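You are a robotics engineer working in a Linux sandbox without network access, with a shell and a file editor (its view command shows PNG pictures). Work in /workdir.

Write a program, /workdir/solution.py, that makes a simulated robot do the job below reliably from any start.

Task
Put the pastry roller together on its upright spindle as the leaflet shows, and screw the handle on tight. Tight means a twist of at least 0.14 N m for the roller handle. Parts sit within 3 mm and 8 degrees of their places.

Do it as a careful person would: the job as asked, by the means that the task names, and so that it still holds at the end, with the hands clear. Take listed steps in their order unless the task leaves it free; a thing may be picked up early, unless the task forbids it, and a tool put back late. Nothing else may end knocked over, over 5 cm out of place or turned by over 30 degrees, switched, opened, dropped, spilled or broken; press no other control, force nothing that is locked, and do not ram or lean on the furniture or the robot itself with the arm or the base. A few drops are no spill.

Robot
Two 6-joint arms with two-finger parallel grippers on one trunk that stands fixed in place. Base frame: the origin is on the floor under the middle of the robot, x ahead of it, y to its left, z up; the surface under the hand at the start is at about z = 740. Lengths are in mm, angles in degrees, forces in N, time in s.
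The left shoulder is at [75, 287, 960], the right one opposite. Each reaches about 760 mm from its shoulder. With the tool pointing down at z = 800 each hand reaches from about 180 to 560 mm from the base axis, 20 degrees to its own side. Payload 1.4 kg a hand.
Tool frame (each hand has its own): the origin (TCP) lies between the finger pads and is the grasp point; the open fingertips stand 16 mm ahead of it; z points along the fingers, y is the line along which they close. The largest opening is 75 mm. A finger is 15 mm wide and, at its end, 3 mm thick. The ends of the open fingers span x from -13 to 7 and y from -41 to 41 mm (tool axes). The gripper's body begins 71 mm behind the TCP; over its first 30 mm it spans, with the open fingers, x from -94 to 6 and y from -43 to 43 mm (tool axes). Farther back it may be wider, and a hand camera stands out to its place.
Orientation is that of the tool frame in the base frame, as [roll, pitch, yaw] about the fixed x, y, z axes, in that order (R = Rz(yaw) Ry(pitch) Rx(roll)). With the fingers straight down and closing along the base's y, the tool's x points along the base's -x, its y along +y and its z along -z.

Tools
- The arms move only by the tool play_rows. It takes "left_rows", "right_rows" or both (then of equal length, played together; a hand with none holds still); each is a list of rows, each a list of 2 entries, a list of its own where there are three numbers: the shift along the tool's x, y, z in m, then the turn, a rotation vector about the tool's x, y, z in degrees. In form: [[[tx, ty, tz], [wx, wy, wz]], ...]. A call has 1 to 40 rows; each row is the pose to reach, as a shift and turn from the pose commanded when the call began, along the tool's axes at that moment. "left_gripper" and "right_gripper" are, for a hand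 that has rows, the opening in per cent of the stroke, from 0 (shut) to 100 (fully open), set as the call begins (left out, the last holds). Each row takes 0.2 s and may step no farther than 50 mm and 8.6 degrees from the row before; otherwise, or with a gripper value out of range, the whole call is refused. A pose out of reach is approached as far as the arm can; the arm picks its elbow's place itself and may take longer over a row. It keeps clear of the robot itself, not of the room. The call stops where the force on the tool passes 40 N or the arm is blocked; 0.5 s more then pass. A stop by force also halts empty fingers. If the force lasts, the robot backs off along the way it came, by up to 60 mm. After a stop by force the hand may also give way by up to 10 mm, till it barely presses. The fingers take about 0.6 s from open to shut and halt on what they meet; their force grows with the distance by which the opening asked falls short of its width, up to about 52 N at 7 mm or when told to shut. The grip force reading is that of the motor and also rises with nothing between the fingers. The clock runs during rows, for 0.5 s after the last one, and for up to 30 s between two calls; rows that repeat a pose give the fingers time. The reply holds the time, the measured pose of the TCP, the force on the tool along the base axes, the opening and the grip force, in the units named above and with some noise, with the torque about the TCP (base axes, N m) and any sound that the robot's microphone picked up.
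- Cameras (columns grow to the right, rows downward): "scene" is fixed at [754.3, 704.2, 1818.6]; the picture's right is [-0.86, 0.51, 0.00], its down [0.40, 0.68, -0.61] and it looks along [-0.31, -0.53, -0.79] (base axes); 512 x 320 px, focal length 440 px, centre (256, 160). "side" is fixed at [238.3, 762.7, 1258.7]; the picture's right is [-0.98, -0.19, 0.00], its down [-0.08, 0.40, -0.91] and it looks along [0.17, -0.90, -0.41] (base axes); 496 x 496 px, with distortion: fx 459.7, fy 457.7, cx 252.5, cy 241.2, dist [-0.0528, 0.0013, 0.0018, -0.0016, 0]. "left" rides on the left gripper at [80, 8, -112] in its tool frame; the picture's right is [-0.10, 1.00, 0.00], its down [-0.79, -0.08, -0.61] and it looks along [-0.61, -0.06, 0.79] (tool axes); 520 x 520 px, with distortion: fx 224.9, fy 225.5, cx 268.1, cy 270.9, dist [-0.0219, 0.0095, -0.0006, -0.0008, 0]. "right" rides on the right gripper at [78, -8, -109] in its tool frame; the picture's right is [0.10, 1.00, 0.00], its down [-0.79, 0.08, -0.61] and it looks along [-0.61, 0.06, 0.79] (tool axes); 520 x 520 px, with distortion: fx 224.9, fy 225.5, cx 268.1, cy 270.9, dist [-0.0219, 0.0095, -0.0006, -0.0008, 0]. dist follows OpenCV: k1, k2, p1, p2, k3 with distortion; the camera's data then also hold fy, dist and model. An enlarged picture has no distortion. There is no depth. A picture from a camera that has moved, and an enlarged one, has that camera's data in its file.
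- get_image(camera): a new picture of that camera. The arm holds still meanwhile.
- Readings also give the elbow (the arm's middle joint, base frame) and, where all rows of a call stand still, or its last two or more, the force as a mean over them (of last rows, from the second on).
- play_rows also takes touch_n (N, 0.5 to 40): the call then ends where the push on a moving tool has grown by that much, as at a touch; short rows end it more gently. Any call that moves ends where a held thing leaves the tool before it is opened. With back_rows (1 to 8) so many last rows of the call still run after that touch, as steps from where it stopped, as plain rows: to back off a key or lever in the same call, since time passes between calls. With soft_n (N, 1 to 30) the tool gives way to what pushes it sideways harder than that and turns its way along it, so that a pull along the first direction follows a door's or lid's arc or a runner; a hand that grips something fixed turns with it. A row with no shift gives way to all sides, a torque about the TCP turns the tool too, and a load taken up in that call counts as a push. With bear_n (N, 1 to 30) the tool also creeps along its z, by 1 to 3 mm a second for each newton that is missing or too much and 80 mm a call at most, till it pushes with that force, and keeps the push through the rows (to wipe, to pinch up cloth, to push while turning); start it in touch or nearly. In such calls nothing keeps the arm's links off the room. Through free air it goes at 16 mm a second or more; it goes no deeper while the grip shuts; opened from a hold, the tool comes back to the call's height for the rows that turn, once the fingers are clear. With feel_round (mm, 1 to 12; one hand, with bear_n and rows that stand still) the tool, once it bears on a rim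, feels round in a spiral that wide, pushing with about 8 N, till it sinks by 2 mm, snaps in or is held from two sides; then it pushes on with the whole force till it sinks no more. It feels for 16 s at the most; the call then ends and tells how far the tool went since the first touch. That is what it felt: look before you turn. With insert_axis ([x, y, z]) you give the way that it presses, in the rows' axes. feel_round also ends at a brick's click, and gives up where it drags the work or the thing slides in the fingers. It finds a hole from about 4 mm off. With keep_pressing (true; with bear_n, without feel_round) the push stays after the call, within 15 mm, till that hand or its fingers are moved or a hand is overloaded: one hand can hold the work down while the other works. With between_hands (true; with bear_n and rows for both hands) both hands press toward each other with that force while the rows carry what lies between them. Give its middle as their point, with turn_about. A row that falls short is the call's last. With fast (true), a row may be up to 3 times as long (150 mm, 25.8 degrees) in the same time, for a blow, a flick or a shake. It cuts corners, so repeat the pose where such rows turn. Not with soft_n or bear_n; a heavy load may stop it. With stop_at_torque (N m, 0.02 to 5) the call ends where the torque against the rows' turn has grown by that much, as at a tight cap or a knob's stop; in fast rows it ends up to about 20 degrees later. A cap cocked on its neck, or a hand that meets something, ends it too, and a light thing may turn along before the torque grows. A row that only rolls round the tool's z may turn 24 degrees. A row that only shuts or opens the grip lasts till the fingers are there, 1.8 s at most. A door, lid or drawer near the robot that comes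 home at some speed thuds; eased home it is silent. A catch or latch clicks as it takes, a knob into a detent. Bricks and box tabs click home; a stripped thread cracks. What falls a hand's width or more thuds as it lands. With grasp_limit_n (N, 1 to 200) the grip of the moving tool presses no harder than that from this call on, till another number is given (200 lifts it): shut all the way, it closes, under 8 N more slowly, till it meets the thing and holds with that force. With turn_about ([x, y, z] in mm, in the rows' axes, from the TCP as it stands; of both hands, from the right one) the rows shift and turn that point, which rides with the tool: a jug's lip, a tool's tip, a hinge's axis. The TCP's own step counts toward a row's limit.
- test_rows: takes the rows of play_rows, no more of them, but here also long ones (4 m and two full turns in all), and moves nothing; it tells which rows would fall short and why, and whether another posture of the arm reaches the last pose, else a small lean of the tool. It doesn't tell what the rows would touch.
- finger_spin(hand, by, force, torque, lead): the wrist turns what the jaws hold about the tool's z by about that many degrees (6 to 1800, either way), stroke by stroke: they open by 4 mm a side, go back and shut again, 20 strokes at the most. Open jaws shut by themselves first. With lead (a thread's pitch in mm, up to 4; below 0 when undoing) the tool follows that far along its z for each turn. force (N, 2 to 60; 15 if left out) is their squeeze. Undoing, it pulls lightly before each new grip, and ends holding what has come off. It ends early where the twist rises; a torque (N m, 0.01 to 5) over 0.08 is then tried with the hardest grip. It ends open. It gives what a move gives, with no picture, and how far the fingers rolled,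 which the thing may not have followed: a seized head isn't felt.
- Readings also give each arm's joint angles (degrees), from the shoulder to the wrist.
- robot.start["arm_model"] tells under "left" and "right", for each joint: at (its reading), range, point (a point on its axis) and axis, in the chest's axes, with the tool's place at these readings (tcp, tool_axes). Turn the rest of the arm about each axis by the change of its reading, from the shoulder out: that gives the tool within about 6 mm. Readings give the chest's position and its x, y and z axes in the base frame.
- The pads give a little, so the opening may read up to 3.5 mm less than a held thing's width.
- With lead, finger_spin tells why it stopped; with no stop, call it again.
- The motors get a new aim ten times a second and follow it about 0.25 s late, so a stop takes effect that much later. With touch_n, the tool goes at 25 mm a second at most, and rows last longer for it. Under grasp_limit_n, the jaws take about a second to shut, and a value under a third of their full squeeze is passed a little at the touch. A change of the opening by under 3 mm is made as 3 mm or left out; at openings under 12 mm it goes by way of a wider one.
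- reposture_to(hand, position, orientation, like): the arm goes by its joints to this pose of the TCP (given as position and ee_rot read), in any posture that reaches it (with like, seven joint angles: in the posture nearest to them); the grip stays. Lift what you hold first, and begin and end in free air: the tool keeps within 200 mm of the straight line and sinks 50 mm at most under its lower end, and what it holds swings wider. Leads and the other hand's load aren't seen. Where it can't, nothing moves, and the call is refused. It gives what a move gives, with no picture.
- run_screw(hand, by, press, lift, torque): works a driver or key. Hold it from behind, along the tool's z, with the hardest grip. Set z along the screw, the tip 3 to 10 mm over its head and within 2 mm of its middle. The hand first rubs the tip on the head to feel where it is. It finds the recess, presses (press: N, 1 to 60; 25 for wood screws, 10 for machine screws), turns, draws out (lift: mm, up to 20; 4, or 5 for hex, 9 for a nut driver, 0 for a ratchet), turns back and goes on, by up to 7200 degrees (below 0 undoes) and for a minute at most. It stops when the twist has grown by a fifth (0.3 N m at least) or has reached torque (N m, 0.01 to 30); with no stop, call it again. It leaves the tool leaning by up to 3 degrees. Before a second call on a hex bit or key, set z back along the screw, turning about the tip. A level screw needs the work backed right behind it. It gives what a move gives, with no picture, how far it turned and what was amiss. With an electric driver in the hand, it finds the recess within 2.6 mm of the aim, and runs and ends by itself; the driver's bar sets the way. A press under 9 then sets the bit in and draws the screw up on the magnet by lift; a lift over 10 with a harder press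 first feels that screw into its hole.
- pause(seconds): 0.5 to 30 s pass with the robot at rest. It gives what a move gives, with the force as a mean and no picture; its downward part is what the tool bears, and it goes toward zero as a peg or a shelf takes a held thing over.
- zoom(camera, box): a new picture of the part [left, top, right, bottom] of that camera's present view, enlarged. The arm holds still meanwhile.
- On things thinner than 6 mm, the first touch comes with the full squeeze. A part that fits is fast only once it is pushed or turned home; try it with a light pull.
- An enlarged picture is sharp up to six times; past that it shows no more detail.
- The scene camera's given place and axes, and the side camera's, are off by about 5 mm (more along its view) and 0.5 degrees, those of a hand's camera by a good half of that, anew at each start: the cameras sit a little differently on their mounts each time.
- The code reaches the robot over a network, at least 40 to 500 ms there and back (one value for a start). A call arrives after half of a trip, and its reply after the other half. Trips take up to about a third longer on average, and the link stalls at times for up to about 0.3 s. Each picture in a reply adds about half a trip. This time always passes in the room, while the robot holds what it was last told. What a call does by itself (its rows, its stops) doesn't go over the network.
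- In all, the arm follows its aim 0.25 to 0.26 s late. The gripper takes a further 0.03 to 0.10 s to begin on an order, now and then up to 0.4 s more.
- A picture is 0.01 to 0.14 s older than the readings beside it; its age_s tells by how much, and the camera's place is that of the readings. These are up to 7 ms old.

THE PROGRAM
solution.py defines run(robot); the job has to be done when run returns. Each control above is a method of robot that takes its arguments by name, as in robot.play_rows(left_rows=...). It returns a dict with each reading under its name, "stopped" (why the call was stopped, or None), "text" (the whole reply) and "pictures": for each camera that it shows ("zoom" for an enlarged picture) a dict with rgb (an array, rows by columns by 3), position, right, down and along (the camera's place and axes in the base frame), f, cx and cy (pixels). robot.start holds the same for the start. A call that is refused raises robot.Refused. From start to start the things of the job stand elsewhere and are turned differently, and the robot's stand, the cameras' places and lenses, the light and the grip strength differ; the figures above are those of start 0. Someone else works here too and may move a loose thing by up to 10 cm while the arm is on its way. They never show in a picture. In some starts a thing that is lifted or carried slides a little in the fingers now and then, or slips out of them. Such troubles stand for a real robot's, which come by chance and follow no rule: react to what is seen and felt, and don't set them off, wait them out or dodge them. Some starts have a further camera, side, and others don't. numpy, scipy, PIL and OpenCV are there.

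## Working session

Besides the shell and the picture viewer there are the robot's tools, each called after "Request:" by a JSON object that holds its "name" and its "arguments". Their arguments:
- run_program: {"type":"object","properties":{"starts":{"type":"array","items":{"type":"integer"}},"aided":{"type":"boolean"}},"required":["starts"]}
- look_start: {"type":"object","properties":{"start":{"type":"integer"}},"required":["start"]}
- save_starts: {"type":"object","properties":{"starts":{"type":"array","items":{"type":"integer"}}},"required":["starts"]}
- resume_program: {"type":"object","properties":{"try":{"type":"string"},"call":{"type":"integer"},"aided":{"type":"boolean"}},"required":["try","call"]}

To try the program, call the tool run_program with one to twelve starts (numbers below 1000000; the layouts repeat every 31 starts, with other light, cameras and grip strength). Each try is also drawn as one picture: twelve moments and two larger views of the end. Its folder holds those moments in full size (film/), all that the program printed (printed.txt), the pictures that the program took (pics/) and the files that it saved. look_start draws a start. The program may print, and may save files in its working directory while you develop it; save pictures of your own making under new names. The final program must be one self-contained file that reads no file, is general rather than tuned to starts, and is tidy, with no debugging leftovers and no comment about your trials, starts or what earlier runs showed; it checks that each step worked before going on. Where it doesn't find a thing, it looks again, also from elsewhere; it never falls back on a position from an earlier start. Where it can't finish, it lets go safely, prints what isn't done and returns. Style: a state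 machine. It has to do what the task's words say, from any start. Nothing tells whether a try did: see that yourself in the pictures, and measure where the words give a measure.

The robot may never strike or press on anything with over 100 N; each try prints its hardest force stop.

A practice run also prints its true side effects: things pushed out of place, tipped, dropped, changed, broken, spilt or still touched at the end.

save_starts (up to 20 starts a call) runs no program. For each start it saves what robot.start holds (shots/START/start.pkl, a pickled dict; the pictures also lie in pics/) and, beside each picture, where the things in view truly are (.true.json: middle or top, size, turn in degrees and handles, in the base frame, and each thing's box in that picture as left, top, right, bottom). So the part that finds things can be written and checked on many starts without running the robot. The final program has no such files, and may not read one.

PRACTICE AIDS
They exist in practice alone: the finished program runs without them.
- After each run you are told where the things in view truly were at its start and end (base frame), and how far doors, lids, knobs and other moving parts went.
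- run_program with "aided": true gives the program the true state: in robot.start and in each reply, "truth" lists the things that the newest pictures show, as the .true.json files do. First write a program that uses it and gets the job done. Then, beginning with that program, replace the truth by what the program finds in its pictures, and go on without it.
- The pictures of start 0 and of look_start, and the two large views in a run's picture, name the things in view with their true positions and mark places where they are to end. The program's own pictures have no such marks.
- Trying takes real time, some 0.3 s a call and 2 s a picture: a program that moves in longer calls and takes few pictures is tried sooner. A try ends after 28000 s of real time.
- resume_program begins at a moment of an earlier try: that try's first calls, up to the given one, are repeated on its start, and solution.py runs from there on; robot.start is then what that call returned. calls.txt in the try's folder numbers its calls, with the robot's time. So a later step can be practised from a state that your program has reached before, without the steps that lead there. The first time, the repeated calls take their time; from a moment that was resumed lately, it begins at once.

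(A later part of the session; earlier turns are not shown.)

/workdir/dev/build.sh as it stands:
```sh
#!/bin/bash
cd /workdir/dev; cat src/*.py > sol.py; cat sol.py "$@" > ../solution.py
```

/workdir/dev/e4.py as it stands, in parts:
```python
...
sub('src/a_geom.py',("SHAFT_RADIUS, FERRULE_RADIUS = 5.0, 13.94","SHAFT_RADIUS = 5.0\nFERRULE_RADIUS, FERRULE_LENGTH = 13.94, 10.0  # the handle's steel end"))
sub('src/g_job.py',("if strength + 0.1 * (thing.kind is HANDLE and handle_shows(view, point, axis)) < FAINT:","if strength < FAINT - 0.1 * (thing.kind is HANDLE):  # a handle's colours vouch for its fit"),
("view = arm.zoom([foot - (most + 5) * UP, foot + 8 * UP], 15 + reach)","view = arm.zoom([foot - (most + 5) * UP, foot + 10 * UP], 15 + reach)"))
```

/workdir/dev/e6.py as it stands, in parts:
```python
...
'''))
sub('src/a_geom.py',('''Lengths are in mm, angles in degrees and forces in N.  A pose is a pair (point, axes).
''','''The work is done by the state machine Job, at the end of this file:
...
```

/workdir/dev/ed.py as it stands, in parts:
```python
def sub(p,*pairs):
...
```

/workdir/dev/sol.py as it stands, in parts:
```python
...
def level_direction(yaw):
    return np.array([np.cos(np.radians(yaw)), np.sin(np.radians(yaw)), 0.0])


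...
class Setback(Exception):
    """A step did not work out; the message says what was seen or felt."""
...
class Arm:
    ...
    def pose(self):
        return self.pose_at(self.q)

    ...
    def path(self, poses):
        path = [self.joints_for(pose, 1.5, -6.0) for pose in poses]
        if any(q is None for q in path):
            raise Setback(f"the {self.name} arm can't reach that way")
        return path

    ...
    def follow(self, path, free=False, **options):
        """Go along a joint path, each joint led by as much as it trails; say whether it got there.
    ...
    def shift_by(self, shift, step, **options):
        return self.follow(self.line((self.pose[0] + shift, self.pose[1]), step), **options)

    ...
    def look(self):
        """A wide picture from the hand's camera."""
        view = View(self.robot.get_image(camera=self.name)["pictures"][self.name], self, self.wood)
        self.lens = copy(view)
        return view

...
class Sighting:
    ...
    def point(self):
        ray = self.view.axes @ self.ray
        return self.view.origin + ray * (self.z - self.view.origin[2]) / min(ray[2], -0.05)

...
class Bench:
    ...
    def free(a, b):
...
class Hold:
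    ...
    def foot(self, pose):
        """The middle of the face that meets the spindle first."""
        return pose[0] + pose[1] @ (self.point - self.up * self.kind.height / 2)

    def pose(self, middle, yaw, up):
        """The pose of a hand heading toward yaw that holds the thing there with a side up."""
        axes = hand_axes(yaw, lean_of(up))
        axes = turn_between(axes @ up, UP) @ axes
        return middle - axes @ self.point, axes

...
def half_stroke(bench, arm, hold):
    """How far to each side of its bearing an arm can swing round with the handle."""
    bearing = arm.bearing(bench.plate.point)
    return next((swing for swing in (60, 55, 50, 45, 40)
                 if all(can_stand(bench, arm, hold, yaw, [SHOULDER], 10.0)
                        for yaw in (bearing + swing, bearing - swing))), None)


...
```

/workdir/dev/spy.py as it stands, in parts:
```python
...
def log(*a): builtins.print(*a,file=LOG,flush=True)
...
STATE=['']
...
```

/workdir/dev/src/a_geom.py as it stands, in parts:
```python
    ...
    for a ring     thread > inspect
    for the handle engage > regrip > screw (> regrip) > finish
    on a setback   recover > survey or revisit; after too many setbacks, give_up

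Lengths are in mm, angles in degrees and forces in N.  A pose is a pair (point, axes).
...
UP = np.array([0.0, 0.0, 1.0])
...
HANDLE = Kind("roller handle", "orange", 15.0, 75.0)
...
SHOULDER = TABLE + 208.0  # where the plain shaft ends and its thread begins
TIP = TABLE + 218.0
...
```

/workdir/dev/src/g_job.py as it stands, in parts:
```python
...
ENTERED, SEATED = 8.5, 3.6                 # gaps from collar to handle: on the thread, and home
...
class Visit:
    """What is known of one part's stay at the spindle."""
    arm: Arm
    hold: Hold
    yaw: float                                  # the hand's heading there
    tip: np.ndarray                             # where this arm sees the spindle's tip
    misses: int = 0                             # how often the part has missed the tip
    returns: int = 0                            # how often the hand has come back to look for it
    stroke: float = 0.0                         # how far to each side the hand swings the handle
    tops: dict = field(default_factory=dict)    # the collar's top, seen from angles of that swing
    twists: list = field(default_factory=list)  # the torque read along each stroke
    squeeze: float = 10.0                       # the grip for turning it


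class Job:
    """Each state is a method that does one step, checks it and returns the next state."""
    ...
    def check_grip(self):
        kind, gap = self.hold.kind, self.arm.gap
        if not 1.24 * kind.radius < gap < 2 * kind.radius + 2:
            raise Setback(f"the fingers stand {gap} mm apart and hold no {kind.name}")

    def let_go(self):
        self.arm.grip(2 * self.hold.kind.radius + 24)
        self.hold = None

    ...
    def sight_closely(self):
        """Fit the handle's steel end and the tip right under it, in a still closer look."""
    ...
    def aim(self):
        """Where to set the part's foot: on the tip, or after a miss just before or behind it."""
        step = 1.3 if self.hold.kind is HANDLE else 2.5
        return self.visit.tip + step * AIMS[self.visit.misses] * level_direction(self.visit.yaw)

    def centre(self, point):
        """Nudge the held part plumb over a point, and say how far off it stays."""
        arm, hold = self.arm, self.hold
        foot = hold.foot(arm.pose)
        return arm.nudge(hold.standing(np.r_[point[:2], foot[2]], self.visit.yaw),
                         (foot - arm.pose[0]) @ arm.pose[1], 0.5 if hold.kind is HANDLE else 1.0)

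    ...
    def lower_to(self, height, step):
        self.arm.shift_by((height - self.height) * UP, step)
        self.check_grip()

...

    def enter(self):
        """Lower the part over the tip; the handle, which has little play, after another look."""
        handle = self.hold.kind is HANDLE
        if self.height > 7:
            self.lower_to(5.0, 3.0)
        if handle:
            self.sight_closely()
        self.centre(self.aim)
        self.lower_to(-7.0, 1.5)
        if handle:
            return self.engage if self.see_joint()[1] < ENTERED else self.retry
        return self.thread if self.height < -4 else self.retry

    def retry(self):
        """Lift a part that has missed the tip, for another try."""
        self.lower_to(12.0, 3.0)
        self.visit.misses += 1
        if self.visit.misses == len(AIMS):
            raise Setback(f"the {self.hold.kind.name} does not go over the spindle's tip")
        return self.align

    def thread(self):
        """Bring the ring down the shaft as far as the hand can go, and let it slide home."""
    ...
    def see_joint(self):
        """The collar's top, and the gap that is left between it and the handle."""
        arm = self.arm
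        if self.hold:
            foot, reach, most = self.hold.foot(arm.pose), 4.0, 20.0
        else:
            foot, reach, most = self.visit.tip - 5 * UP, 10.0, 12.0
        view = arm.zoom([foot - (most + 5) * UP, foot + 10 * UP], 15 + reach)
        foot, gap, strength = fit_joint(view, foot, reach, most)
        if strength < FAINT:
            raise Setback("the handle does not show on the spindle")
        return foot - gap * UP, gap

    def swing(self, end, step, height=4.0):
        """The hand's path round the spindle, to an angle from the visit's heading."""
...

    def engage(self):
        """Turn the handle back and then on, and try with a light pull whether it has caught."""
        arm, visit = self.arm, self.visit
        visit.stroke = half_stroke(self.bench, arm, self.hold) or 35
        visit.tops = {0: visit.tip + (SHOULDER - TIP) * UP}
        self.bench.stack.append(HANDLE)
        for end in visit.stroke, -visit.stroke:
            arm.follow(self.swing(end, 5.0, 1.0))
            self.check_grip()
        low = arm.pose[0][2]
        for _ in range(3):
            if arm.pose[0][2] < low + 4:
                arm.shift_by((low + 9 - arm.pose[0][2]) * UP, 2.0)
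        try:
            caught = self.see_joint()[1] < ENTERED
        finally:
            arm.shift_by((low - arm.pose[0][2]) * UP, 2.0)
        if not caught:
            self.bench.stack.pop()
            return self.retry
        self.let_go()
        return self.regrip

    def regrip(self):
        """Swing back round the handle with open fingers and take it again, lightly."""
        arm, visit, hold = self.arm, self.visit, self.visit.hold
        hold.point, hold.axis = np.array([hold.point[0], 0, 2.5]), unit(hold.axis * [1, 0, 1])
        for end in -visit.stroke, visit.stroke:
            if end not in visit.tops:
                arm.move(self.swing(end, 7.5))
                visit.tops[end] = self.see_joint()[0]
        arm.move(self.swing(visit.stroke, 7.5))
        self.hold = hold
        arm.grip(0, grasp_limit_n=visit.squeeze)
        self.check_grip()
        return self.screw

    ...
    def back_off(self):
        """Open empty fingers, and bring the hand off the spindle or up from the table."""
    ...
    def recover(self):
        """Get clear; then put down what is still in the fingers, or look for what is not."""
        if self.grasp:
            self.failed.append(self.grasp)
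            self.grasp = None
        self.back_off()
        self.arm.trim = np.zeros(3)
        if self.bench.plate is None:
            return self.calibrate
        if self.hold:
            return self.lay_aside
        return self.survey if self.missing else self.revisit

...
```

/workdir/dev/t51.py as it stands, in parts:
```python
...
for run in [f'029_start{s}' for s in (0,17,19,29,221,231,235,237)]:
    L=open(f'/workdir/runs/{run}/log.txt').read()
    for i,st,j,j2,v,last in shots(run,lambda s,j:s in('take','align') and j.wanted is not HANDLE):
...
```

View /tmp/m.png

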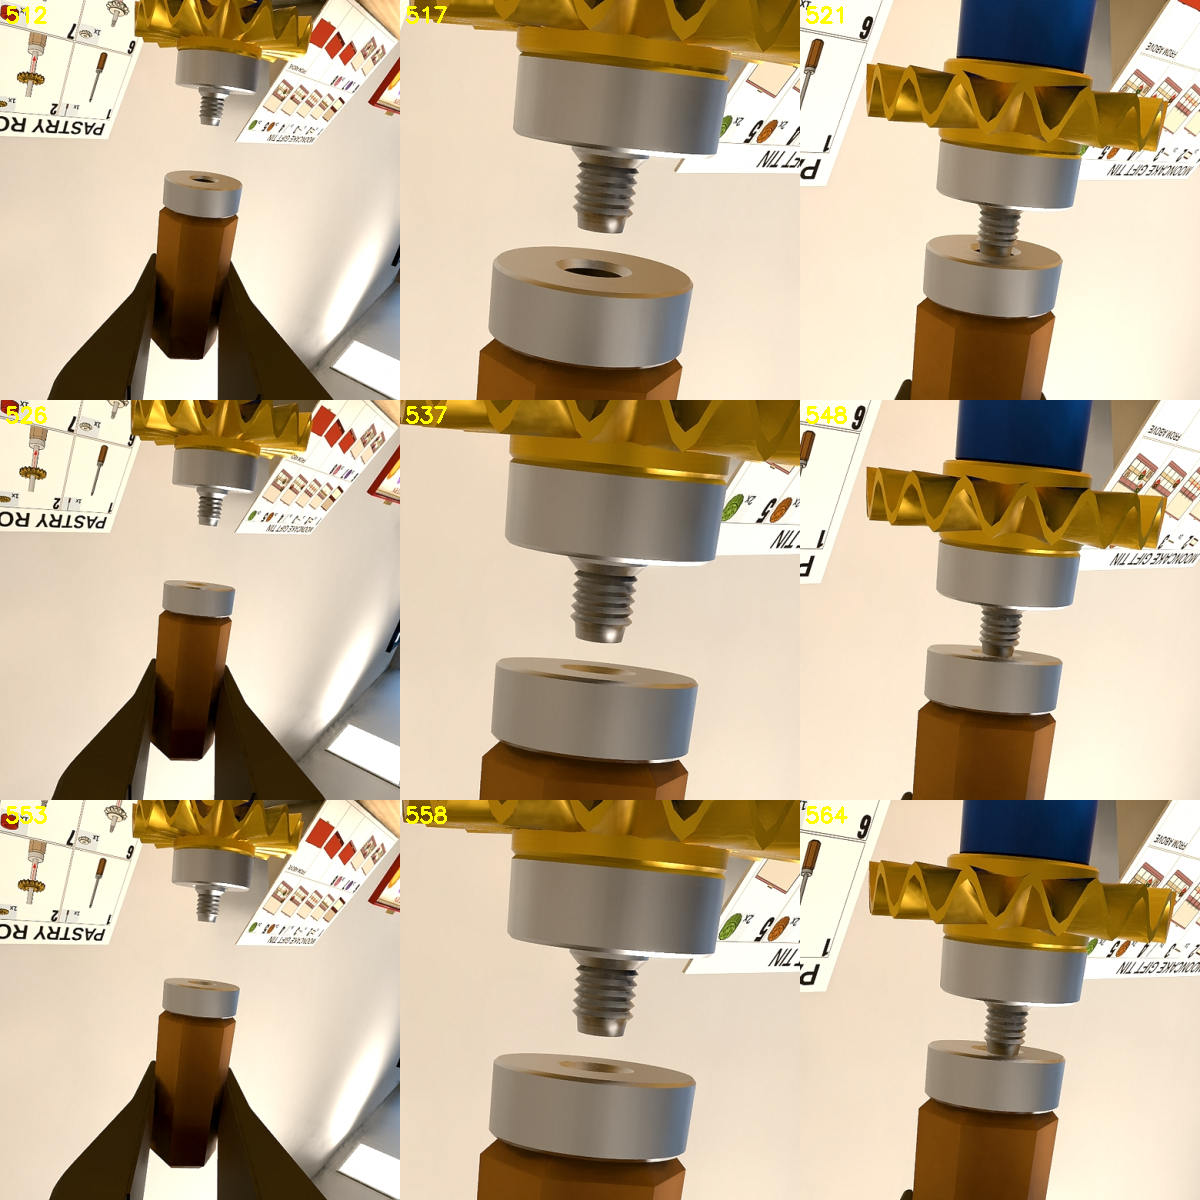

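```bash
cd /workdir/dev; rm -rf src_v9; cp -r src src_v9
cat > /tmp/e.py <<'EOF'
import sys; sys.path.insert(0,'/workdir/dev')
from ed import sub
sub('src/a_geom.py',
('''    for the handle engage > regrip > screw (> regrip) > finish
    on a setback   recover > survey or revisit; after too many setbacks, give_up
''','''    for the handle set_on > engage > tug (> retry) > regrip > screw (> regrip) > finish
    on a setback   recover > lay_aside, tug, survey or revisit; after too many setbacks, give_up
'''))
sub('src/g_job.py',
('''    stroke: float = 0.0   ''','''    tugs: int = 0                               # tries left to see whether the handle has caught
    stroke: float = 0.0   '''),
(('''    def enter(self):''','''    def retry(self):'''),
'''    def enter(self):
        """Bring the part close to the tip, and lower a ring over it."""
        if self.height > 7:
            self.lower_to(5.0, 3.0)
        if self.hold.kind is HANDLE:
            return self.set_on
        self.centre(self.aim)
        self.lower_to(-7.0, 1.5)
        return self.thread if self.height < -4 else self.retry

'''),
(('''    def engage(self):''','''    def regrip(self):'''),
'''    def set_on(self):
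        """Lower the handle, which has little play, over the tip after another look.

        From here it may catch at any moment, so it counts as on until it is seen to come free.
        """
        visit = self.visit
        self.sight_closely()
        self.centre(self.aim)
        visit.stroke = half_stroke(self.bench, self.arm, self.hold) or 35
        visit.tops, visit.tugs = {0: visit.tip + (SHOULDER - TIP) * UP}, 3
        self.bench.stack.append(HANDLE)
        self.lower_to(-7.0, 1.5)
        return self.engage if self.see_joint()[1] < ENTERED else self.tug

    def engage(self):
        """Turn the handle back and then on, so that it catches on the thread."""
        for end in self.visit.stroke, -self.visit.stroke:
            self.arm.follow(self.swing(end, 5.0, 1.0))
            self.check_grip()
        return self.tug

    def tug(self):
        """Lift the handle a little: if it has caught, the spindle rises with it in its socket."""
        arm, visit = self.arm, self.visit
        low, caught = arm.pose[0][2], True
        visit.tugs -= 1
        for _ in range(3):
            if arm.pose[0][2] < low + 4:
                arm.shift_by((low + 9 - arm.pose[0][2]) * UP, 2.0)
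        try:
            caught = self.see_joint()[1] < ENTERED
        finally:
            if caught:
                arm.shift_by((low - arm.pose[0][2]) * UP, 2.0)
        visit.tugs = 0
        if not caught:
            self.bench.stack.pop()
            return self.retry
        self.let_go()
        return self.regrip

'''),
('''            self.grasp = None
        self.back_off()
''','''            self.grasp = None
        if self.hold and not self.missing and self.visit.tugs and self.arm.gap > 4:
            return self.tug
        self.back_off()
'''))
EOF
python3 /tmp/e.py && ./build.sh && python3 lint.py
cd /workdir/runs; grep -h -B1 -A3 "^engage" 03[013]_start*/log.txt | grep "joint" | awk '{for(i=1;i<=NF;i++) if($i=="gap") printf "%s/%s ", $(i+1), $(i+3)}'; echo; grep -c "^retry" 03[013]_start*/log.txt | tr '\n' ' ' | sed 's/\/log.txt//g'; echo; grep -h -B1 "^retry" 0[23]*_start*/log.txt | grep joint | cut -c1-170; grep -n "^align\|^enter" 033_start1440/log.txt | tail -3; grep -n "^align\|^enter" 033_start1471/log.txt | tail -3
```

```text
2024 lines; [(100, 0), (104, 0), (108, 0), (110, 0)]
7.3/0.78 6.9/0.71 7.2/0.76 7.0/0.72 6.9/0.69 7.1/0.66 7.0/0.71 7.0/0.71 7.3/0.8 6.5/0.77 7.0/0.76 7.3/0.77 7.0/0.74 7.0/0.74 7.3/0.78 7.3/0.68 6.9/0.72 7.3/0.72 7.0/0.66 7.0/0.67 7.5/0.69 7.1/0.71 6.7/0.74 7.7/0.69 6.4/0.64 7.2/0.68 7.3/0.75 7.1/0.71 7.0/0.73 7.3/0.78 7.0/0.73 6.9/0.73 7.3/0.78 7.0/0.73 7.0/0.7 7.4/0.76 7.1/0.73 7.0/0.73 7.4/0.76 7.0/0.7 7.0/0.7 7.3/0.79 7.0/0.7 6.9/0.73 6.9/0.78 6.9/0.71 6.9/0.73 2.4/0.61 2.3/0.54 7.2/0.75 7.0/0.7 6.8/0.7 7.7/0.7 7.1/0.7 7.2/0.68 7.4/0.77 7.0/0.74 7.0/0.73 7.6/0.75 7.0/0.67 6.7/0.74 7.7/0.66 7.2/0.72 6.9/0.71 7.4/0.71 6.8/0.72 6.9/0.67 7.3/0.66 7.0/0.62 6.9/0.64 7.2/0.68 7.0/0.63 7.1/0.63 
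030_start17:2 030_start221:3 030_start235:0 030_start29:1 030_start311:2 030_start316:2 030_start318:0 030_start319:1 030_start322:1 030_start331:0 030_start336:0 030_start338:3 031_start221:3 031_start29:0 031_start331:0 031_start348:2 031_start351:1 031_start354:1 031_start356:1 031_start357:6 031_start363:1 031_start364:0 031_start365:1 031_start366:0 033_start1409:0 033_start1440:1 033_start1471:0 
    joint #5 [ 0.8 -0.9 -0.4] gap 9.2 s 0.71 F [-1.3, 0.3, 0.9] [([408.0, -73.0, 995.0], -82.0, 4), ([407.0, -70.0, 853.0], -88.0, 0)]
    joint #11 [-0.5  0.5 -0.4] gap 9.4 s 0.63 F [-0.2, 0.8, 2.0] [([405.0, -68.0, 995.0], -82.0, 2), ([406.0, -69.0, 853.0], -88.0, 0)]
    joint #14 [ 1.2 -2.3 -0.3] gap 9.5 s 0.59 F [-0.6, -1.1, 2.9] [([408.0, -73.0, 995.0], -82.0, 2), ([408.0, -69.0, 853.0], -88.0, 1)]
    joint #82 [3.5 4.5 1.4] gap 11.4 s 0.61 F [-0.5, 0.5, 3.7] [([385.0, -45.0, 995.0], -140.0, 1), ([384.0, -42.0, 853.0], -88.0, 0)]
    joint #73 [-0.5 -0.3 -1.2] gap 11.6 s 0.68 F [0.3, 0.1, 3.2] [([533.0, -97.0, 995.0], -156.0, 2), ([537.0, -95.0, 853.0], -89.0, 0)]
    joint #76 [-0.2 -0.2 -0.4] gap 9.6 s 0.73 F [-1.2, 1.4, 2.8] [([470.0, 53.0, 995.0], -125.0, 2), ([468.0, 51.0, 853.0], -90.0, 0)]
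    joint #79 [-0.9 -0.7 -0.5] gap 9.6 s 0.7 F [-0.6, 0.7, 2.2] [([472.0, 54.0, 995.0], -125.0, 2), ([468.0, 51.0, 853.0], -90.0, 0)]
    joint #102 [ 0.9  1.5 -1.2] gap 16.5 s 0.61 F [-1.6, 0.1, 5.1] [([481.0, -86.0, 992.0], -92.0, 2), ([478.0, -88.0, 853.0], -89.0, 2)]
    joint #106 [-1.2 -0.6 -3.6] gap 18.4 s 0.58 F [-1.3, 0.8, 3.6] [([486.0, -83.0, 997.0], -92.0, 6), ([478.0, -89.0, 853.0], -89.0, 2)]
    joint #109 [ 1.2  0.7 -3.6] gap 18.1 s 0.61 F [-1.2, -0.9, 5.4] [([484.0, -85.0, 996.0], -92.0, 5), ([478.0, -89.0, 853.0], -89.0, 2)]
    joint #112 [ 0.   0.5 -3.9] gap 18.1 s 0.61 F [-0.9, 0.1, 4.4] [([485.0, -84.0, 996.0], -91.0, 5), ([478.0, -89.0, 853.0], -89.0, 2)]
    joint #116 [-1.2 -0.7 -3.6] gap 18.1 s 0.59 F [-1.9, 0.9, 3.8] [([487.0, -83.0, 996.0], -92.0, 5), ([478.0, -89.0, 853.0], -89.0, 2)]
    joint #119 [ 1.7  1.4 -0.9] gap 16.5 s 0.59 F [-1.5, -0.3, 4.1] [([480.0, -88.0, 992.0], -92.0, 1), ([477.0, -89.0, 853.0], -89.0, 1)]
    joint #90 [-0.2 -0.2 -0.6] gap 9.4 s 0.73 F [0.7, 1.2, 3.6] [([454.0, 64.0, 995.0], -138.0, 1), ([452.0, 61.0, 853.0], -91.0, 1)]
230:enter call 412 t 654
245:align call 441 t 700
252:enter call 453 t 720
253:enter call 483 t 684
287:align call 576 t 805
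298:enter call 594 t 829
```

```bash
cd /workdir/runs/034_start2465; ls pics | grep -v json | tail -22 | tr '\n' ' '; python3 - <<'EOF'
import cv2,numpy as np,glob
fs=sorted(glob.glob('pics/*_zoom.png'))[-12:]
ims=[]
for f in fs:
    im=cv2.resize(cv2.imread(f),(280,280),interpolation=cv2.INTER_AREA); cv2.putText(im,f[5:8],(5,22),0,0.7,(0,0,255),2); ims.append(im)
cv2.imwrite('/tmp/m.png',np.vstack([np.hstack(ims[i:i+4]) for i in(0,4,8)]))
EOF
```

```text
455_zoom.png 475_zoom.png 485_zoom.png 489_right.png 490_zoom.png 502_zoom.png 508_zoom.png 518_zoom.png 523_right.png 524_zoom.png 533_zoom.png 552_right.png 553_zoom.png 566_zoom.png 575_zoom.png 584_zoom.png 593_zoom.png 604_zoom.png 616_zoom.png 621_zoom.png 624_zoom.png 786_zoom.png 
```

View /tmp/m.png

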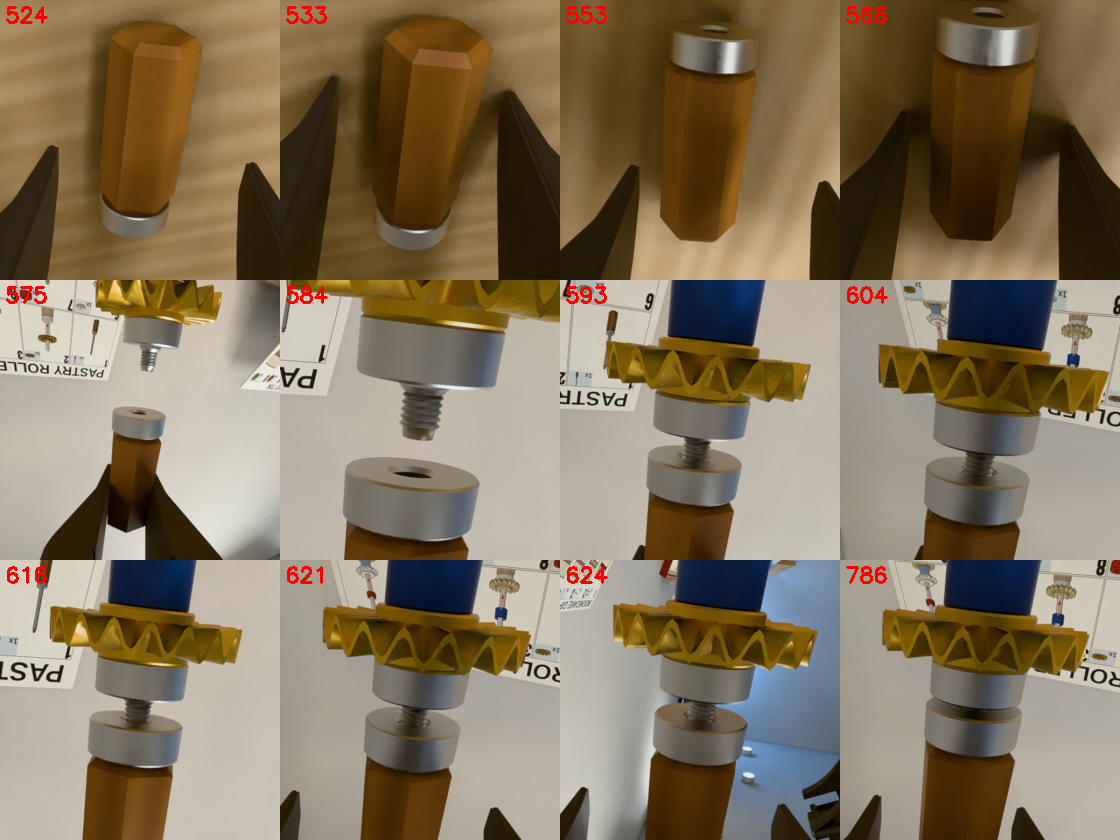

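```bash
cd /workdir/dev; cat > /tmp/e.py <<'EOF'
import sys; sys.path.insert(0,'/workdir/dev')
from ed import sub
sub('src/g_job.py',('self.hold.foot(arm.pose), 4.0, 20.0','self.hold.foot(arm.pose), 7.0, 24.0'))
EOF
python3 /tmp/e.py; ./build.sh; cat kp.py | head -30; grep -n "^engage\|^enter\|^align" ../runs/033_start1440/log.txt | tail -3
cat > f1.py <<'EOF'

# faults: first try aimed 5 mm off (true miss); second: entered but read as a miss
RESUME=('033_start1440',441,'align')
_aim=Job.aim.fget
Job.aim=property(lambda s:s.visit.tip+(5*level_direction(s.visit.yaw+90) if s.visit.misses==0 else 0) if s.visit.misses<2 else _aim(s))
_sj=Job.see_joint
def _sj2(s):
    r=_sj(s)
    if STATE[0]=='set_on' and r[1]<ENTERED: log('FAULT read as miss'); return r[0],10.0
    return r
Job.see_joint=_sj2
EOF
./build.sh spy.py f1.py
```

```text
from common import *
import sol
from sol import *
np.set_printoptions(precision=1,suppress=True,linewidth=200)
def kept(run):
    d=sorted(glob.glob('/workdir/runs/*'+run+'/keep.pkl'))[-1][:-4]; K=[k for f in sorted(glob.glob(d+'*.pkl'),key=lambda f:(len(f),f)) for k in pickle.load(open(f,'rb'))]
    for k in K:
        if 'jpg' in k: k['rgb']=cv2.imdecode(k['jpg'],1)
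    return K
def view_of(k):
    v=View(dict(rgb=k['rgb'],f=k['focal'][0],fy=k['focal'][1],cx=k['centre'][0],cy=k['centre'][1],dist=k['dist'],position=k['origin'],right=k['axes'][:,0],down=k['axes'][:,1],along=k['axes'][:,2]),None,k['wood'])
    return v
if __name__=='__main__':
    import sys
    K=kept(sys.argv[1]); tags=sys.argv[2].split(','); cols=int(sys.argv[3]); sz=int(sys.argv[4])
    S=[(i,k) for i,k in enumerate(K) if k['tag'] in tags]
    if len(sys.argv)>5: S=eval('S['+sys.argv[5]+']')
    montage([cv2.resize(k['rgb'],(sz,sz),interpolation=cv2.INTER_AREA) for i,k in S],cols,'m1.png',[f"{i} {k['tag']}" for i,k in S])
245:align call 441 t 700
252:enter call 453 t 720
257:engage call 467 t 732
```

Request:
{"name": "resume_program", "arguments": {"try": "033_start1440", "call": 441, "aided": true}}

```text
start 1440: the program ran to its end; ended at 1153 s after 276 calls; force stops 0; side effects: none; picture: runs/035_start1440/film.png
truly, at the start (base frame, mm): crimping wheel middle [532.0, 90.0, 746.0], turned 72.0 degrees; long spacer middle [496.0, 10.0, 749.0], turned 161.0 degrees; spiked wheel middle [387.0, -116.0, 746.0], turned -166.0 degrees; short spacer middle [639.0, -270.0, 745.0], turned -35.0 degrees; spiked wheel middle [405.0, -20.0, 746.0], turned -115.0 degrees; short spacer middle [671.0, -399.0, 745.0], turned 65.0 degrees; spiked wheel middle [578.0, -23.0, 746.0], turned -28.0 degrees; long spacer middle [515.0, -244.0, 749.0], turned 172.0 degrees; crimping wheel middle [388.0, -308.0, 746.0], turned 29.0 degrees; end collar middle [693.0, -1.0, 744.0], turned -85.0 degrees; roller handle middle [540.0, -362.0, 754.0], turned 5.0 degrees; short card divider middle [505.0, 277.0, 766.0], turned -2.0 degrees; short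 card divider middle [506.0, 313.0, 766.0], turned -2.0 degrees; short card divider middle [503.0, 241.0, 766.0], turned -2.0 degrees; long card divider middle [501.0, 205.0, 766.0], turned -2.0 degrees; divider stand middle [504.0, 259.0, 750.0], turned -92.0 degrees
truly, at the end (base frame, mm): crimping wheel middle [527.0, -127.0, 932.0], turned 56.0 degrees; long spacer middle [527.0, -127.0, 917.0], turned 150.0 degrees; spiked wheel middle [527.0, -127.0, 859.0], turned -167.0 degrees; short spacer middle [527.0, -127.0, 870.0], turned -13.0 degrees; spiked wheel middle [527.0, -127.0, 881.0], turned -133.0 degrees; short spacer middle [527.0, -127.0, 891.0], turned 97.0 degrees; spiked wheel middle [527.0, -127.0, 902.0], turned -32.0 degrees; long spacer middle [527.0, -127.0, 844.0], turned -169.0 degrees; crimping wheel middle [527.0, -127.0, 829.0], turned 53.0 degrees; end collar middle [527.0, -127.0, 943.0], turned -74.0 degrees; roller handle middle [527.0, -127.0, 987.0], turned -157.0 degrees; short card divider middle [506.0, 313.0, 766.0], turned -2.0 degrees; short card divider middle [505.0, 277.0, 766.0], turned -2.0 degrees; short card divider middle [503.0, 241.0, 766.0], turned -2.0 degrees; long card divider middle [501.0, 205.0, 766.0], turned -2.0 degrees; divider stand middle [504.0, 259.0, 750.0], turned -92.0 degrees
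The roller is assembled and its handle is tight.
```

```bash
cd /workdir/dev; grep -v "fit_\|nudge\|settle\|ERR\|gaps\|^screw\|^regrip" ../runs/035_start1440/log.txt | cut -c1-175
cat > f2.py <<'EOF'

# faults by start: the looks at the joint fail a number of times
_sj=Job.see_joint; FAILS=[None]
def _sj2(s):
    r=_sj(s)
    if FAILS[0] is None:
        FAILS[0]=(0,1,3,4)[int(np.argmin([abs(s.bench.plate.point[1]-y) for y in (22,-31,-33,-64)]))] if abs(s.bench.plate.point[0]-464)>12 or s.bench.plate.point[1]<-50 else 3
        log('FAULTS',FAILS[0])
    if FAILS[0]>0: FAILS[0]-=1; raise Setback('injected')
    return r
Job.see_joint=_sj2
EOF
./build.sh spy.py f2.py
```

```text
align call 441 t 0
enter call 456 t 722
set_on call 458 t 725
    joint #2 [-0.3  0.2 -0.5] gap 10.5 s 0.54 F [0.2, 1.4, 3.1] [([525.0, -122.0, 995.0], -158.0, 1), ([527.0, -127.0, 853.0], -92.0, 0)]
tug call 470 t 735
    joint #3 [-0.2 -0.2 -0.1] gap 18.2 s 0.53 F [-0.8, -0.1, -4.9] [([524.0, -122.0, 1002.0], -158.0, 1), ([527.0, -127.0, 853.0], -92.0, 0)]
retry call 473 t 739
align call 475 t 743
enter call 486 t 754
set_on call 488 t 757
    joint #6 [-0.3 -0.1 -0.3] gap 7.1 s 0.65 F [0.0, 1.4, 3.9] [([527.0, -126.0, 992.0], -157.0, 0), ([527.0, -127.0, 853.0], -92.0, 0)]
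FAULT read as miss
tug call 500 t 767
    joint #7 [ 3.6  1.7 -0.3] gap 7.3 s 0.72 F [1.5, 0.4, -5.9] [([524.0, -128.0, 992.0], -158.0, 1), ([526.0, -128.0, 853.0], -93.0, 1)]
    joint #8 [-3.2  1.9  1.4] gap 7.2 s 0.63 F [-3.4, -3.6, 1.8] [([527.0, -127.0, 992.0], -158.0, 0), ([527.0, -127.0, 853.0], -93.0, 0)]
    joint #9 [-1.6 -0.6  2.1] gap -0.3 s 0.61 F [-5.0, 1.8, 2.2] [([527.0, -127.0, 992.0], -158.0, 0), ([527.0, -127.0, 853.0], -93.0, 0)]
    joint #10 [-2.8  1.6 -3.6] gap 1.5 s 0.65 F [-2.6, -2.7, 2.3] [([527.0, -127.0, 987.0], -157.0, 0), ([527.0, -127.0, 853.0], -92.0, 0)]
finish call 709 t 1133
PRINT The roller is assembled and its handle is tight.
END 3065 s real 11 pics
```

Request:
{"name": "run_program", "arguments": {"starts": [2382,2542,2543,2548], "aided": true}}

```text
start 2382: the program ran to its end; ended at 1117 s after 704 calls; force stops 1, the hardest at 52 N; side effects: none; picture: runs/036_start2382/film.png
truly, at the start (base frame, mm): crimping wheel middle [227.0, 33.0, 746.0], turned -27.0 degrees; long spacer middle [555.0, -173.0, 749.0], turned 73.0 degrees; spiked wheel middle [520.0, 190.0, 746.0], turned -149.0 degrees; short spacer middle [302.0, 33.0, 745.0], turned 105.0 degrees; spiked wheel middle [524.0, 55.0, 746.0], turned -44.0 degrees; short spacer middle [459.0, -198.0, 745.0], turned 139.0 degrees; spiked wheel middle [319.0, 288.0, 746.0], turned 162.0 degrees; long spacer middle [290.0, -166.0, 749.0], turned 155.0 degrees; crimping wheel middle [389.0, 180.0, 746.0], turned 96.0 degrees; end collar middle [286.0, -44.0, 744.0], turned 166.0 degrees; roller handle middle [327.0, -246.0, 754.0], turned 33.0 degrees; roller spindle middle [398.0, 22.0, 853.0], turned -93.0 degrees; long card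 divider middle [375.0, 354.0, 766.0], turned -3.0 degrees; short card divider middle [377.0, 390.0, 766.0], turned -3.0 degrees; short card divider middle [379.0, 426.0, 766.0], turned -3.0 degrees; divider stand middle [378.0, 408.0, 750.0], turned -93.0 degrees
truly, at the end (base frame, mm): crimping wheel middle [398.0, 21.0, 932.0], turned -27.0 degrees; long spacer middle [399.0, 22.0, 844.0], turned 102.0 degrees; spiked wheel middle [399.0, 22.0, 859.0], turned -176.0 degrees; short spacer middle [399.0, 22.0, 891.0], turned 71.0 degrees; spiked wheel middle [399.0, 22.0, 881.0], turned -58.0 degrees; short spacer middle [399.0, 22.0, 870.0], turned 163.0 degrees; spiked wheel middle [399.0, 22.0, 902.0], turned 85.0 degrees; long spacer middle [399.0, 22.0, 917.0], turned 174.0 degrees; crimping wheel middle [399.0, 22.0, 829.0], turned 73.0 degrees; end collar middle [399.0, 22.0, 943.0], turned 176.0 degrees; roller handle middle [398.0, 22.0, 987.0], turned -166.0 degrees; long card divider middle [375.0, 354.0, 766.0], turned -3.0 degrees; short card divider middle [377.0, 390.0, 766.0], turned -3.0 degrees; short card divider middle [379.0, 426.0, 766.0], turned -3.0 degrees; divider stand middle [378.0, 408.0, 750.0], turned -93.0 degrees; short card divider middle [380.0, 462.0, 766.0], turned -3.0 degrees
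The roller is assembled and its handle is tight.

start 2542: the program ran to its end; ended at 1098 s after 609 calls; force stops 0; side effects: none; picture: runs/036_start2542/film.png
truly, at the start (base frame, mm): crimping wheel middle [302.0, -81.0, 746.0], turned -143.0 degrees; long spacer middle [345.0, 32.0, 749.0], turned 100.0 degrees; spiked wheel middle [570.0, -32.0, 746.0], turned -45.0 degrees; short spacer middle [312.0, -226.0, 745.0], turned -35.0 degrees; spiked wheel middle [523.0, 67.0, 746.0], turned -76.0 degrees; short spacer middle [478.0, -103.0, 745.0], turned -49.0 degrees; spiked wheel middle [303.0, 110.0, 746.0], turned -160.0 degrees; long spacer middle [565.0, -103.0, 749.0], turned 113.0 degrees; crimping wheel middle [441.0, 155.0, 746.0], turned -119.0 degrees; end collar middle [327.0, -286.0, 744.0], turned 49.0 degrees; roller handle middle [395.0, -223.0, 754.0], turned -113.0 degrees; roller spindle middle [434.0, -31.0, 853.0], turned -94.0 degrees; long card divider middle [417.0, 302.0, 766.0], turned -4.0 degrees; short card divider middle [420.0, 338.0, 766.0], turned -4.0 degrees; divider stand middle [421.0, 356.0, 750.0], turned -94.0 degrees; short card divider middle [422.0, 374.0, 766.0], turned -4.0 degrees
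truly, at the end (base frame, mm): crimping wheel middle [434.0, -31.0, 932.0], turned -148.0 degrees; long spacer middle [435.0, -31.0, 844.0], turned 84.0 degrees; spiked wheel middle [434.0, -30.0, 902.0], turned -37.0 degrees; short spacer middle [435.0, -31.0, 870.0], turned -35.0 degrees; spiked wheel middle [435.0, -31.0, 881.0], turned -89.0 degrees; short spacer middle [434.0, -30.0, 891.0], turned -129.0 degrees; spiked wheel middle [435.0, -31.0, 859.0], turned 173.0 degrees; long spacer middle [434.0, -31.0, 917.0], turned 127.0 degrees; crimping wheel middle [435.0, -31.0, 829.0], turned -142.0 degrees; end collar middle [434.0, -31.0, 943.0], turned 61.0 degrees; roller handle middle [434.0, -31.0, 987.0], turned -144.0 degrees; long card divider middle [417.0, 302.0, 766.0], turned -4.0 degrees; short card divider middle [420.0, 338.0, 766.0], turned -4.0 degrees; short card divider middle [422.0, 374.0, 766.0], turned -4.0 degrees; short card divider middle [425.0, 410.0, 766.0], turned -4.0 degrees; divider stand middle [421.0, 356.0, 750.0], turned -94.0 degrees
Setback: injected.
The roller is assembled and its handle is tight.

start 2543: the program ran to its end; ended at 1055 s after 723 calls; force stops 0; side effects: none; picture: runs/036_start2543/film.png
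truly, at the start (base frame, mm): crimping wheel middle [401.0, 61.0, 746.0], turned 49.0 degrees; long spacer middle [551.0, 62.0, 749.0], turned 45.0 degrees; spiked wheel middle [357.0, 198.0, 746.0], turned 4.0 degrees; short spacer middle [289.0, -42.0, 745.0], turned 49.0 degrees; spiked wheel middle [579.0, -10.0, 746.0], turned 132.0 degrees; short spacer middle [536.0, -93.0, 745.0], turned -42.0 degrees; spiked wheel middle [452.0, 183.0, 746.0], turned 43.0 degrees; long spacer middle [292.0, 27.0, 749.0], turned -115.0 degrees; crimping wheel middle [312.0, 92.0, 746.0], turned 129.0 degrees; end collar middle [311.0, -344.0, 744.0], turned -80.0 degrees; roller handle middle [479.0, 65.0, 754.0], turned -26.0 degrees; roller spindle middle [464.0, -33.0, 853.0], turned -94.0 degrees; long card divider middle [445.0, 299.0, 766.0], turned -4.0 degrees; short card divider middle [447.0, 335.0, 766.0], turned -4.0 degrees; short card divider middle [449.0, 371.0, 766.0], turned -4.0 degrees; divider stand middle [448.0, 353.0, 750.0], turned -94.0 degrees
truly, at the end (base frame, mm): crimping wheel middle [464.0, -33.0, 932.0], turned 40.0 degrees; long spacer middle [464.0, -33.0, 917.0], turned 15.0 degrees; spiked wheel middle [464.0, -33.0, 881.0], turned -23.0 degrees; short spacer middle [464.0, -33.0, 870.0], turned 32.0 degrees; spiked wheel middle [464.0, -33.0, 902.0], turned 130.0 degrees; short spacer middle [464.0, -33.0, 891.0], turned -48.0 degrees; spiked wheel middle [464.0, -33.0, 859.0], turned 17.0 degrees; long spacer middle [464.0, -34.0, 844.0], turned -146.0 degrees; crimping wheel middle [463.0, -33.0, 829.0], turned 106.0 degrees; end collar middle [464.0, -33.0, 943.0], turned 1.0 degrees; roller handle middle [464.0, -34.0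, 987.0], turned 143.0 degrees; long card divider middle [445.0, 299.0, 766.0], turned -4.0 degrees; short card divider middle [447.0, 335.0, 766.0], turned -4.0 degrees; short card divider middle [449.0, 371.0, 766.0], turned -4.0 degrees; short card divider middle [451.0, 407.0, 766.0], turned -4.0 degrees; divider stand middle [448.0, 353.0, 750.0], turned -94.0 degrees
Setback: injected.
Setback: injected.
Setback: injected.
The roller is assembled and its handle is tight.

start 2548: the program ran to its end; ended at 1311 s after 718 calls; force stops 0; side effects: none; picture: runs/036_start2548/film.png
truly, at the start (base frame, mm): crimping wheel middle [342.0, 56.0, 746.0], turned 103.0 degrees; long spacer middle [392.0, -239.0, 749.0], turned -173.0 degrees; spiked wheel middle [379.0, 198.0, 746.0], turned -168.0 degrees; short spacer middle [520.0, 114.0, 745.0], turned 104.0 degrees; spiked wheel middle [589.0, -214.0, 746.0], turned -89.0 degrees; short spacer middle [436.0, -321.0, 745.0], turned -32.0 degrees; spiked wheel middle [337.0, -51.0, 746.0], turned 13.0 degrees; long spacer middle [652.0, -206.0, 749.0], turned -152.0 degrees; crimping wheel middle [393.0, -140.0, 746.0], turned 78.0 degrees; end collar middle [564.0, -31.0, 744.0], turned -94.0 degrees; roller handle middle [626.0, -117.0, 754.0], turned 59.0 degrees; roller spindle middle [470.0, -64.0, 853.0], turned -88.0 degrees; long card divider middle [420.0, 266.0, 766.0], turned 2.0 degrees; short card divider middle [419.0, 302.0, 766.0], turned 2.0 degrees; divider stand middle [419.0, 320.0, 750.0], turned -88.0 degrees; short card divider middle [418.0, 337.0, 766.0], turned 2.0 degrees
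truly, at the end (base frame, mm): crimping wheel middle [470.0, -64.0, 829.0], turned 77.0 degrees; long spacer middle [470.0, -64.0, 844.0], turned -145.0 degrees; spiked wheel middle [470.0, -64.0, 902.0], turned 163.0 degrees; short spacer middle [470.0, -64.0, 891.0], turned 91.0 degrees; spiked wheel middle [470.0, -64.0, 881.0], turned -74.0 degrees; short spacer middle [470.0, -64.0, 870.0], turned -3.0 degrees; spiked wheel middle [470.0, -64.0, 859.0], turned -4.0 degrees; long spacer middle [470.0, -64.0, 917.0], turned -133.0 degrees; crimping wheel middle [470.0, -64.0, 932.0], turned 56.0 degrees; end collar middle [470.0, -64.0, 943.0], turned -83.0 degrees; roller handle middle [470.0, -64.0, 987.0], turned -153.0 degrees; short card divider middle [419.0, 302.0, 766.0], turned 2.0 degrees; short card divider middle [418.0, 337.0, 766.0], turned 2.0 degrees; long card divider middle [420.0, 266.0, 766.0], turned 2.0 degrees; short card divider middle [417.0, 373.0, 766.0], turned 2.0 degrees; divider stand middle [419.0, 320.0, 750.0], turned -88.0 degrees
Setback: injected.
Setback: injected.
Setback: injected.
Setback: injected.
The roller is assembled and its handle is tight.
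```

```bash
cd /workdir/runs; grep -B7 -A6 "STOP" 036_start2382/log.txt | cut -c1-150; for s in 2382 2542 2543 2548; do echo == $s; sed -n '/^set_on/,$p' 036_start$s/log.txt | grep -v "fit_\|nudge\|settle\|ERR\|gaps\|^screw\|^regrip\|^enter\|^align\|^recover\|PRINT\|END\|^finish" | sed 's/ call.*//; s/F \[[^]]*\]//; s/\.0,/,/g' | tr '\n' ' ' | sed 's/ *joint/\n  /g' | cut -c1-140; echo; done
```

```text
approach call 319 t 473
    fit_part #50 moved [-1.  -0.3  3.1] axis [ 0.2 -0.9 57.3] s 0.68
   trim [ 0.8  0.9 -2.2] next take
take call 324 t 479
    settle 2 [-0.2 -1.   0.7]
    nudge 0 1.1
    fit_part #51 moved [ 0.1  0.8 -0.4] axis [ 0.4 -0.8 57.3] s 0.7
    STOP 334 stopped in row 1 (left hand): the force on the tool passed its limit at 52 N (the readings are from after the stop); the commanded pose i
   hold [ 0.2 -0.  14.6] gap 50.3 lean 24.4
align call 337 t 498
    settle 2 [ 0.9 -0.3 -7.7]
    settle 2 [ 0.2  0.3 -9.5]
    fit_part #52 moved [-0.6 -0.2 -0.6] axis [ 2.  -0.7 57.3] s 0.59
    fit_tip #52 moved [-0.4 -0.5 -0.1] axis [-0.   0.1 57.3] s 0.65
== 2382
set_on
   #79 [0.6 0.3 0.3] gap 7.4 s 0.81  [([399, 23, 992.0], -167, 0), ([398, 22, 853.0], -93, 0)] FAULTS 0 engage tug
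   #80 [-10.3   1.7   0.3] gap 7.0 s 0.8  [([389, 22, 992.0], 80, 2), ([395, 22, 853.0], -93, 2)]
   #81 [-2.6 -0.   0.3] gap 7.0 s 0.79  [([398, 22, 992.0], 80, 0), ([398, 22, 853.0], -93, 0)]
   #82 [ 0.2  1.3 -0.9] gap 6.9 s 0.77  [([398, 22, 992.0], 80, 0), ([398, 22, 853.0], -93, 0)]
   #83 [-2.4 -0.1 -4.2] gap 2.3 s 0.8  [([398, 22, 987.0], -166, 0), ([398, 22, 853.0], -92, 0)] 

== 2542
set_on
   #75 [-0.9 -0.7 -0.3] gap 7.0 s 0.77  [([435, -29, 992.0], -144, 0), ([435, -30, 853.0], -94, 0)] FAULTS 1 tug
   #76 [1.4 1.  0.1] gap 7.0 s 0.76  [([433, -31, 992.0], -145, 0), ([434, -31, 853.0], -94, 0)]
   #77 [-3.2 -0.3  2.1] gap 6.9 s 0.71  [([434, -31, 992.0], -145, 0), ([434, -31, 853.0], -95, 0)]
   #78 [-3.1 -1.   1. ] gap 6.9 s 0.72  [([434, -31, 992.0], -144, 0), ([434, -31, 853.0], -94, 0)]
   #79 [-2.9  0.3 -2.3] gap 2.0 s 0.75  [([434, -31, 987.0], -144, 0), ([434, -31, 853.0], -94, 0)] 

== 2543
set_on
   #78 [ 1.3 -1.1 -0. ] gap 7.3 s 0.7  [([465, -35, 992.0], 144, 0), ([464, -34, 853.0], -94, 0)] FAULTS 3 tug
   #79 [ 4.1 -3.6 -0.3] gap 7.3 s 0.72  [([460, -31, 992.0], 144, 1), ([462, -32, 853.0], -93, 1)] tug
   #80 [ 5.9 -5.3 -0.9] gap 7.0 s 0.7  [([457, -28, 992.0], 145, 2), ([461, -31, 853.0], -94, 2)] tug
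   #81 [ 8.5 -7.1 -1.3] gap 7.2 s 0.69  [([457, -27, 992.0], 146, 2), ([461, -31, 853.0], -94, 2)]
   #82 [-1.5 -1.6  1.4] gap 7.4 s 0.71  [([464, -33, 992.0], 146, 0), ([464, -33, 853.0], -94, 0)]
   #83 [-3.7 -0.8  1.2] gap 7.4 s 0.72  [([464, -33, 992.0], 146, 0), ([464, -33, 853.0], -94, 0)]
   #84 [-1.6 -1.5 -3.6] gap 2.2 s 0.69  [([464, -34, 987.0], 143, 0), ([464, -34, 853.0], -95, 0)] 

== 2548
set_on
   #78 [-0.3 -0.2  0.6] gap 7.4 s 0.78  [([471, -65, 992.0], -152, 0), ([470, -64, 853.0], -88, 0)] FAULTS 4 tug
   #79 [ 3.7  2.2 -0.3] gap 7.4 s 0.75  [([466, -68, 992.0], -152, 1), ([468, -65, 853.0], -89, 1)] tug
   #80 [ 6.8  3.6 -0.4] gap 7.2 s 0.73  [([463, -69, 992.0], -153, 2), ([467, -66, 853.0], -88, 2)] tug
   #81 [ 8.6  5.  -1. ] gap 7.3 s 0.74  [([463, -70, 992.0], -154, 2), ([468, -66, 853.0], -88, 2)] revisit
   #82 [-0.1  0.2  2.1] gap 7.4 s 0.75  [([470, -64, 992.0], -154, 0), ([470, -64, 853.0], -88, 0)]
   #83 [-3.3  0.4  1.7] gap 7.3 s 0.79  [([470, -64, 992.0], -154, 0), ([470, -64, 853.0], -88, 0)]
   #84 [-2.8  0.1  1.5] gap 7.4 s 0.79  [([470, -64, 992.0], -154, 0), ([470, -64, 853.0], -88, 0)]
   #85 [-2.8 -0.6 -2.8] gap 2.3 s 0.79  [([470, -64, 987.0], -153, 0), ([470, -64, 853.0], -90, 0)] 
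```

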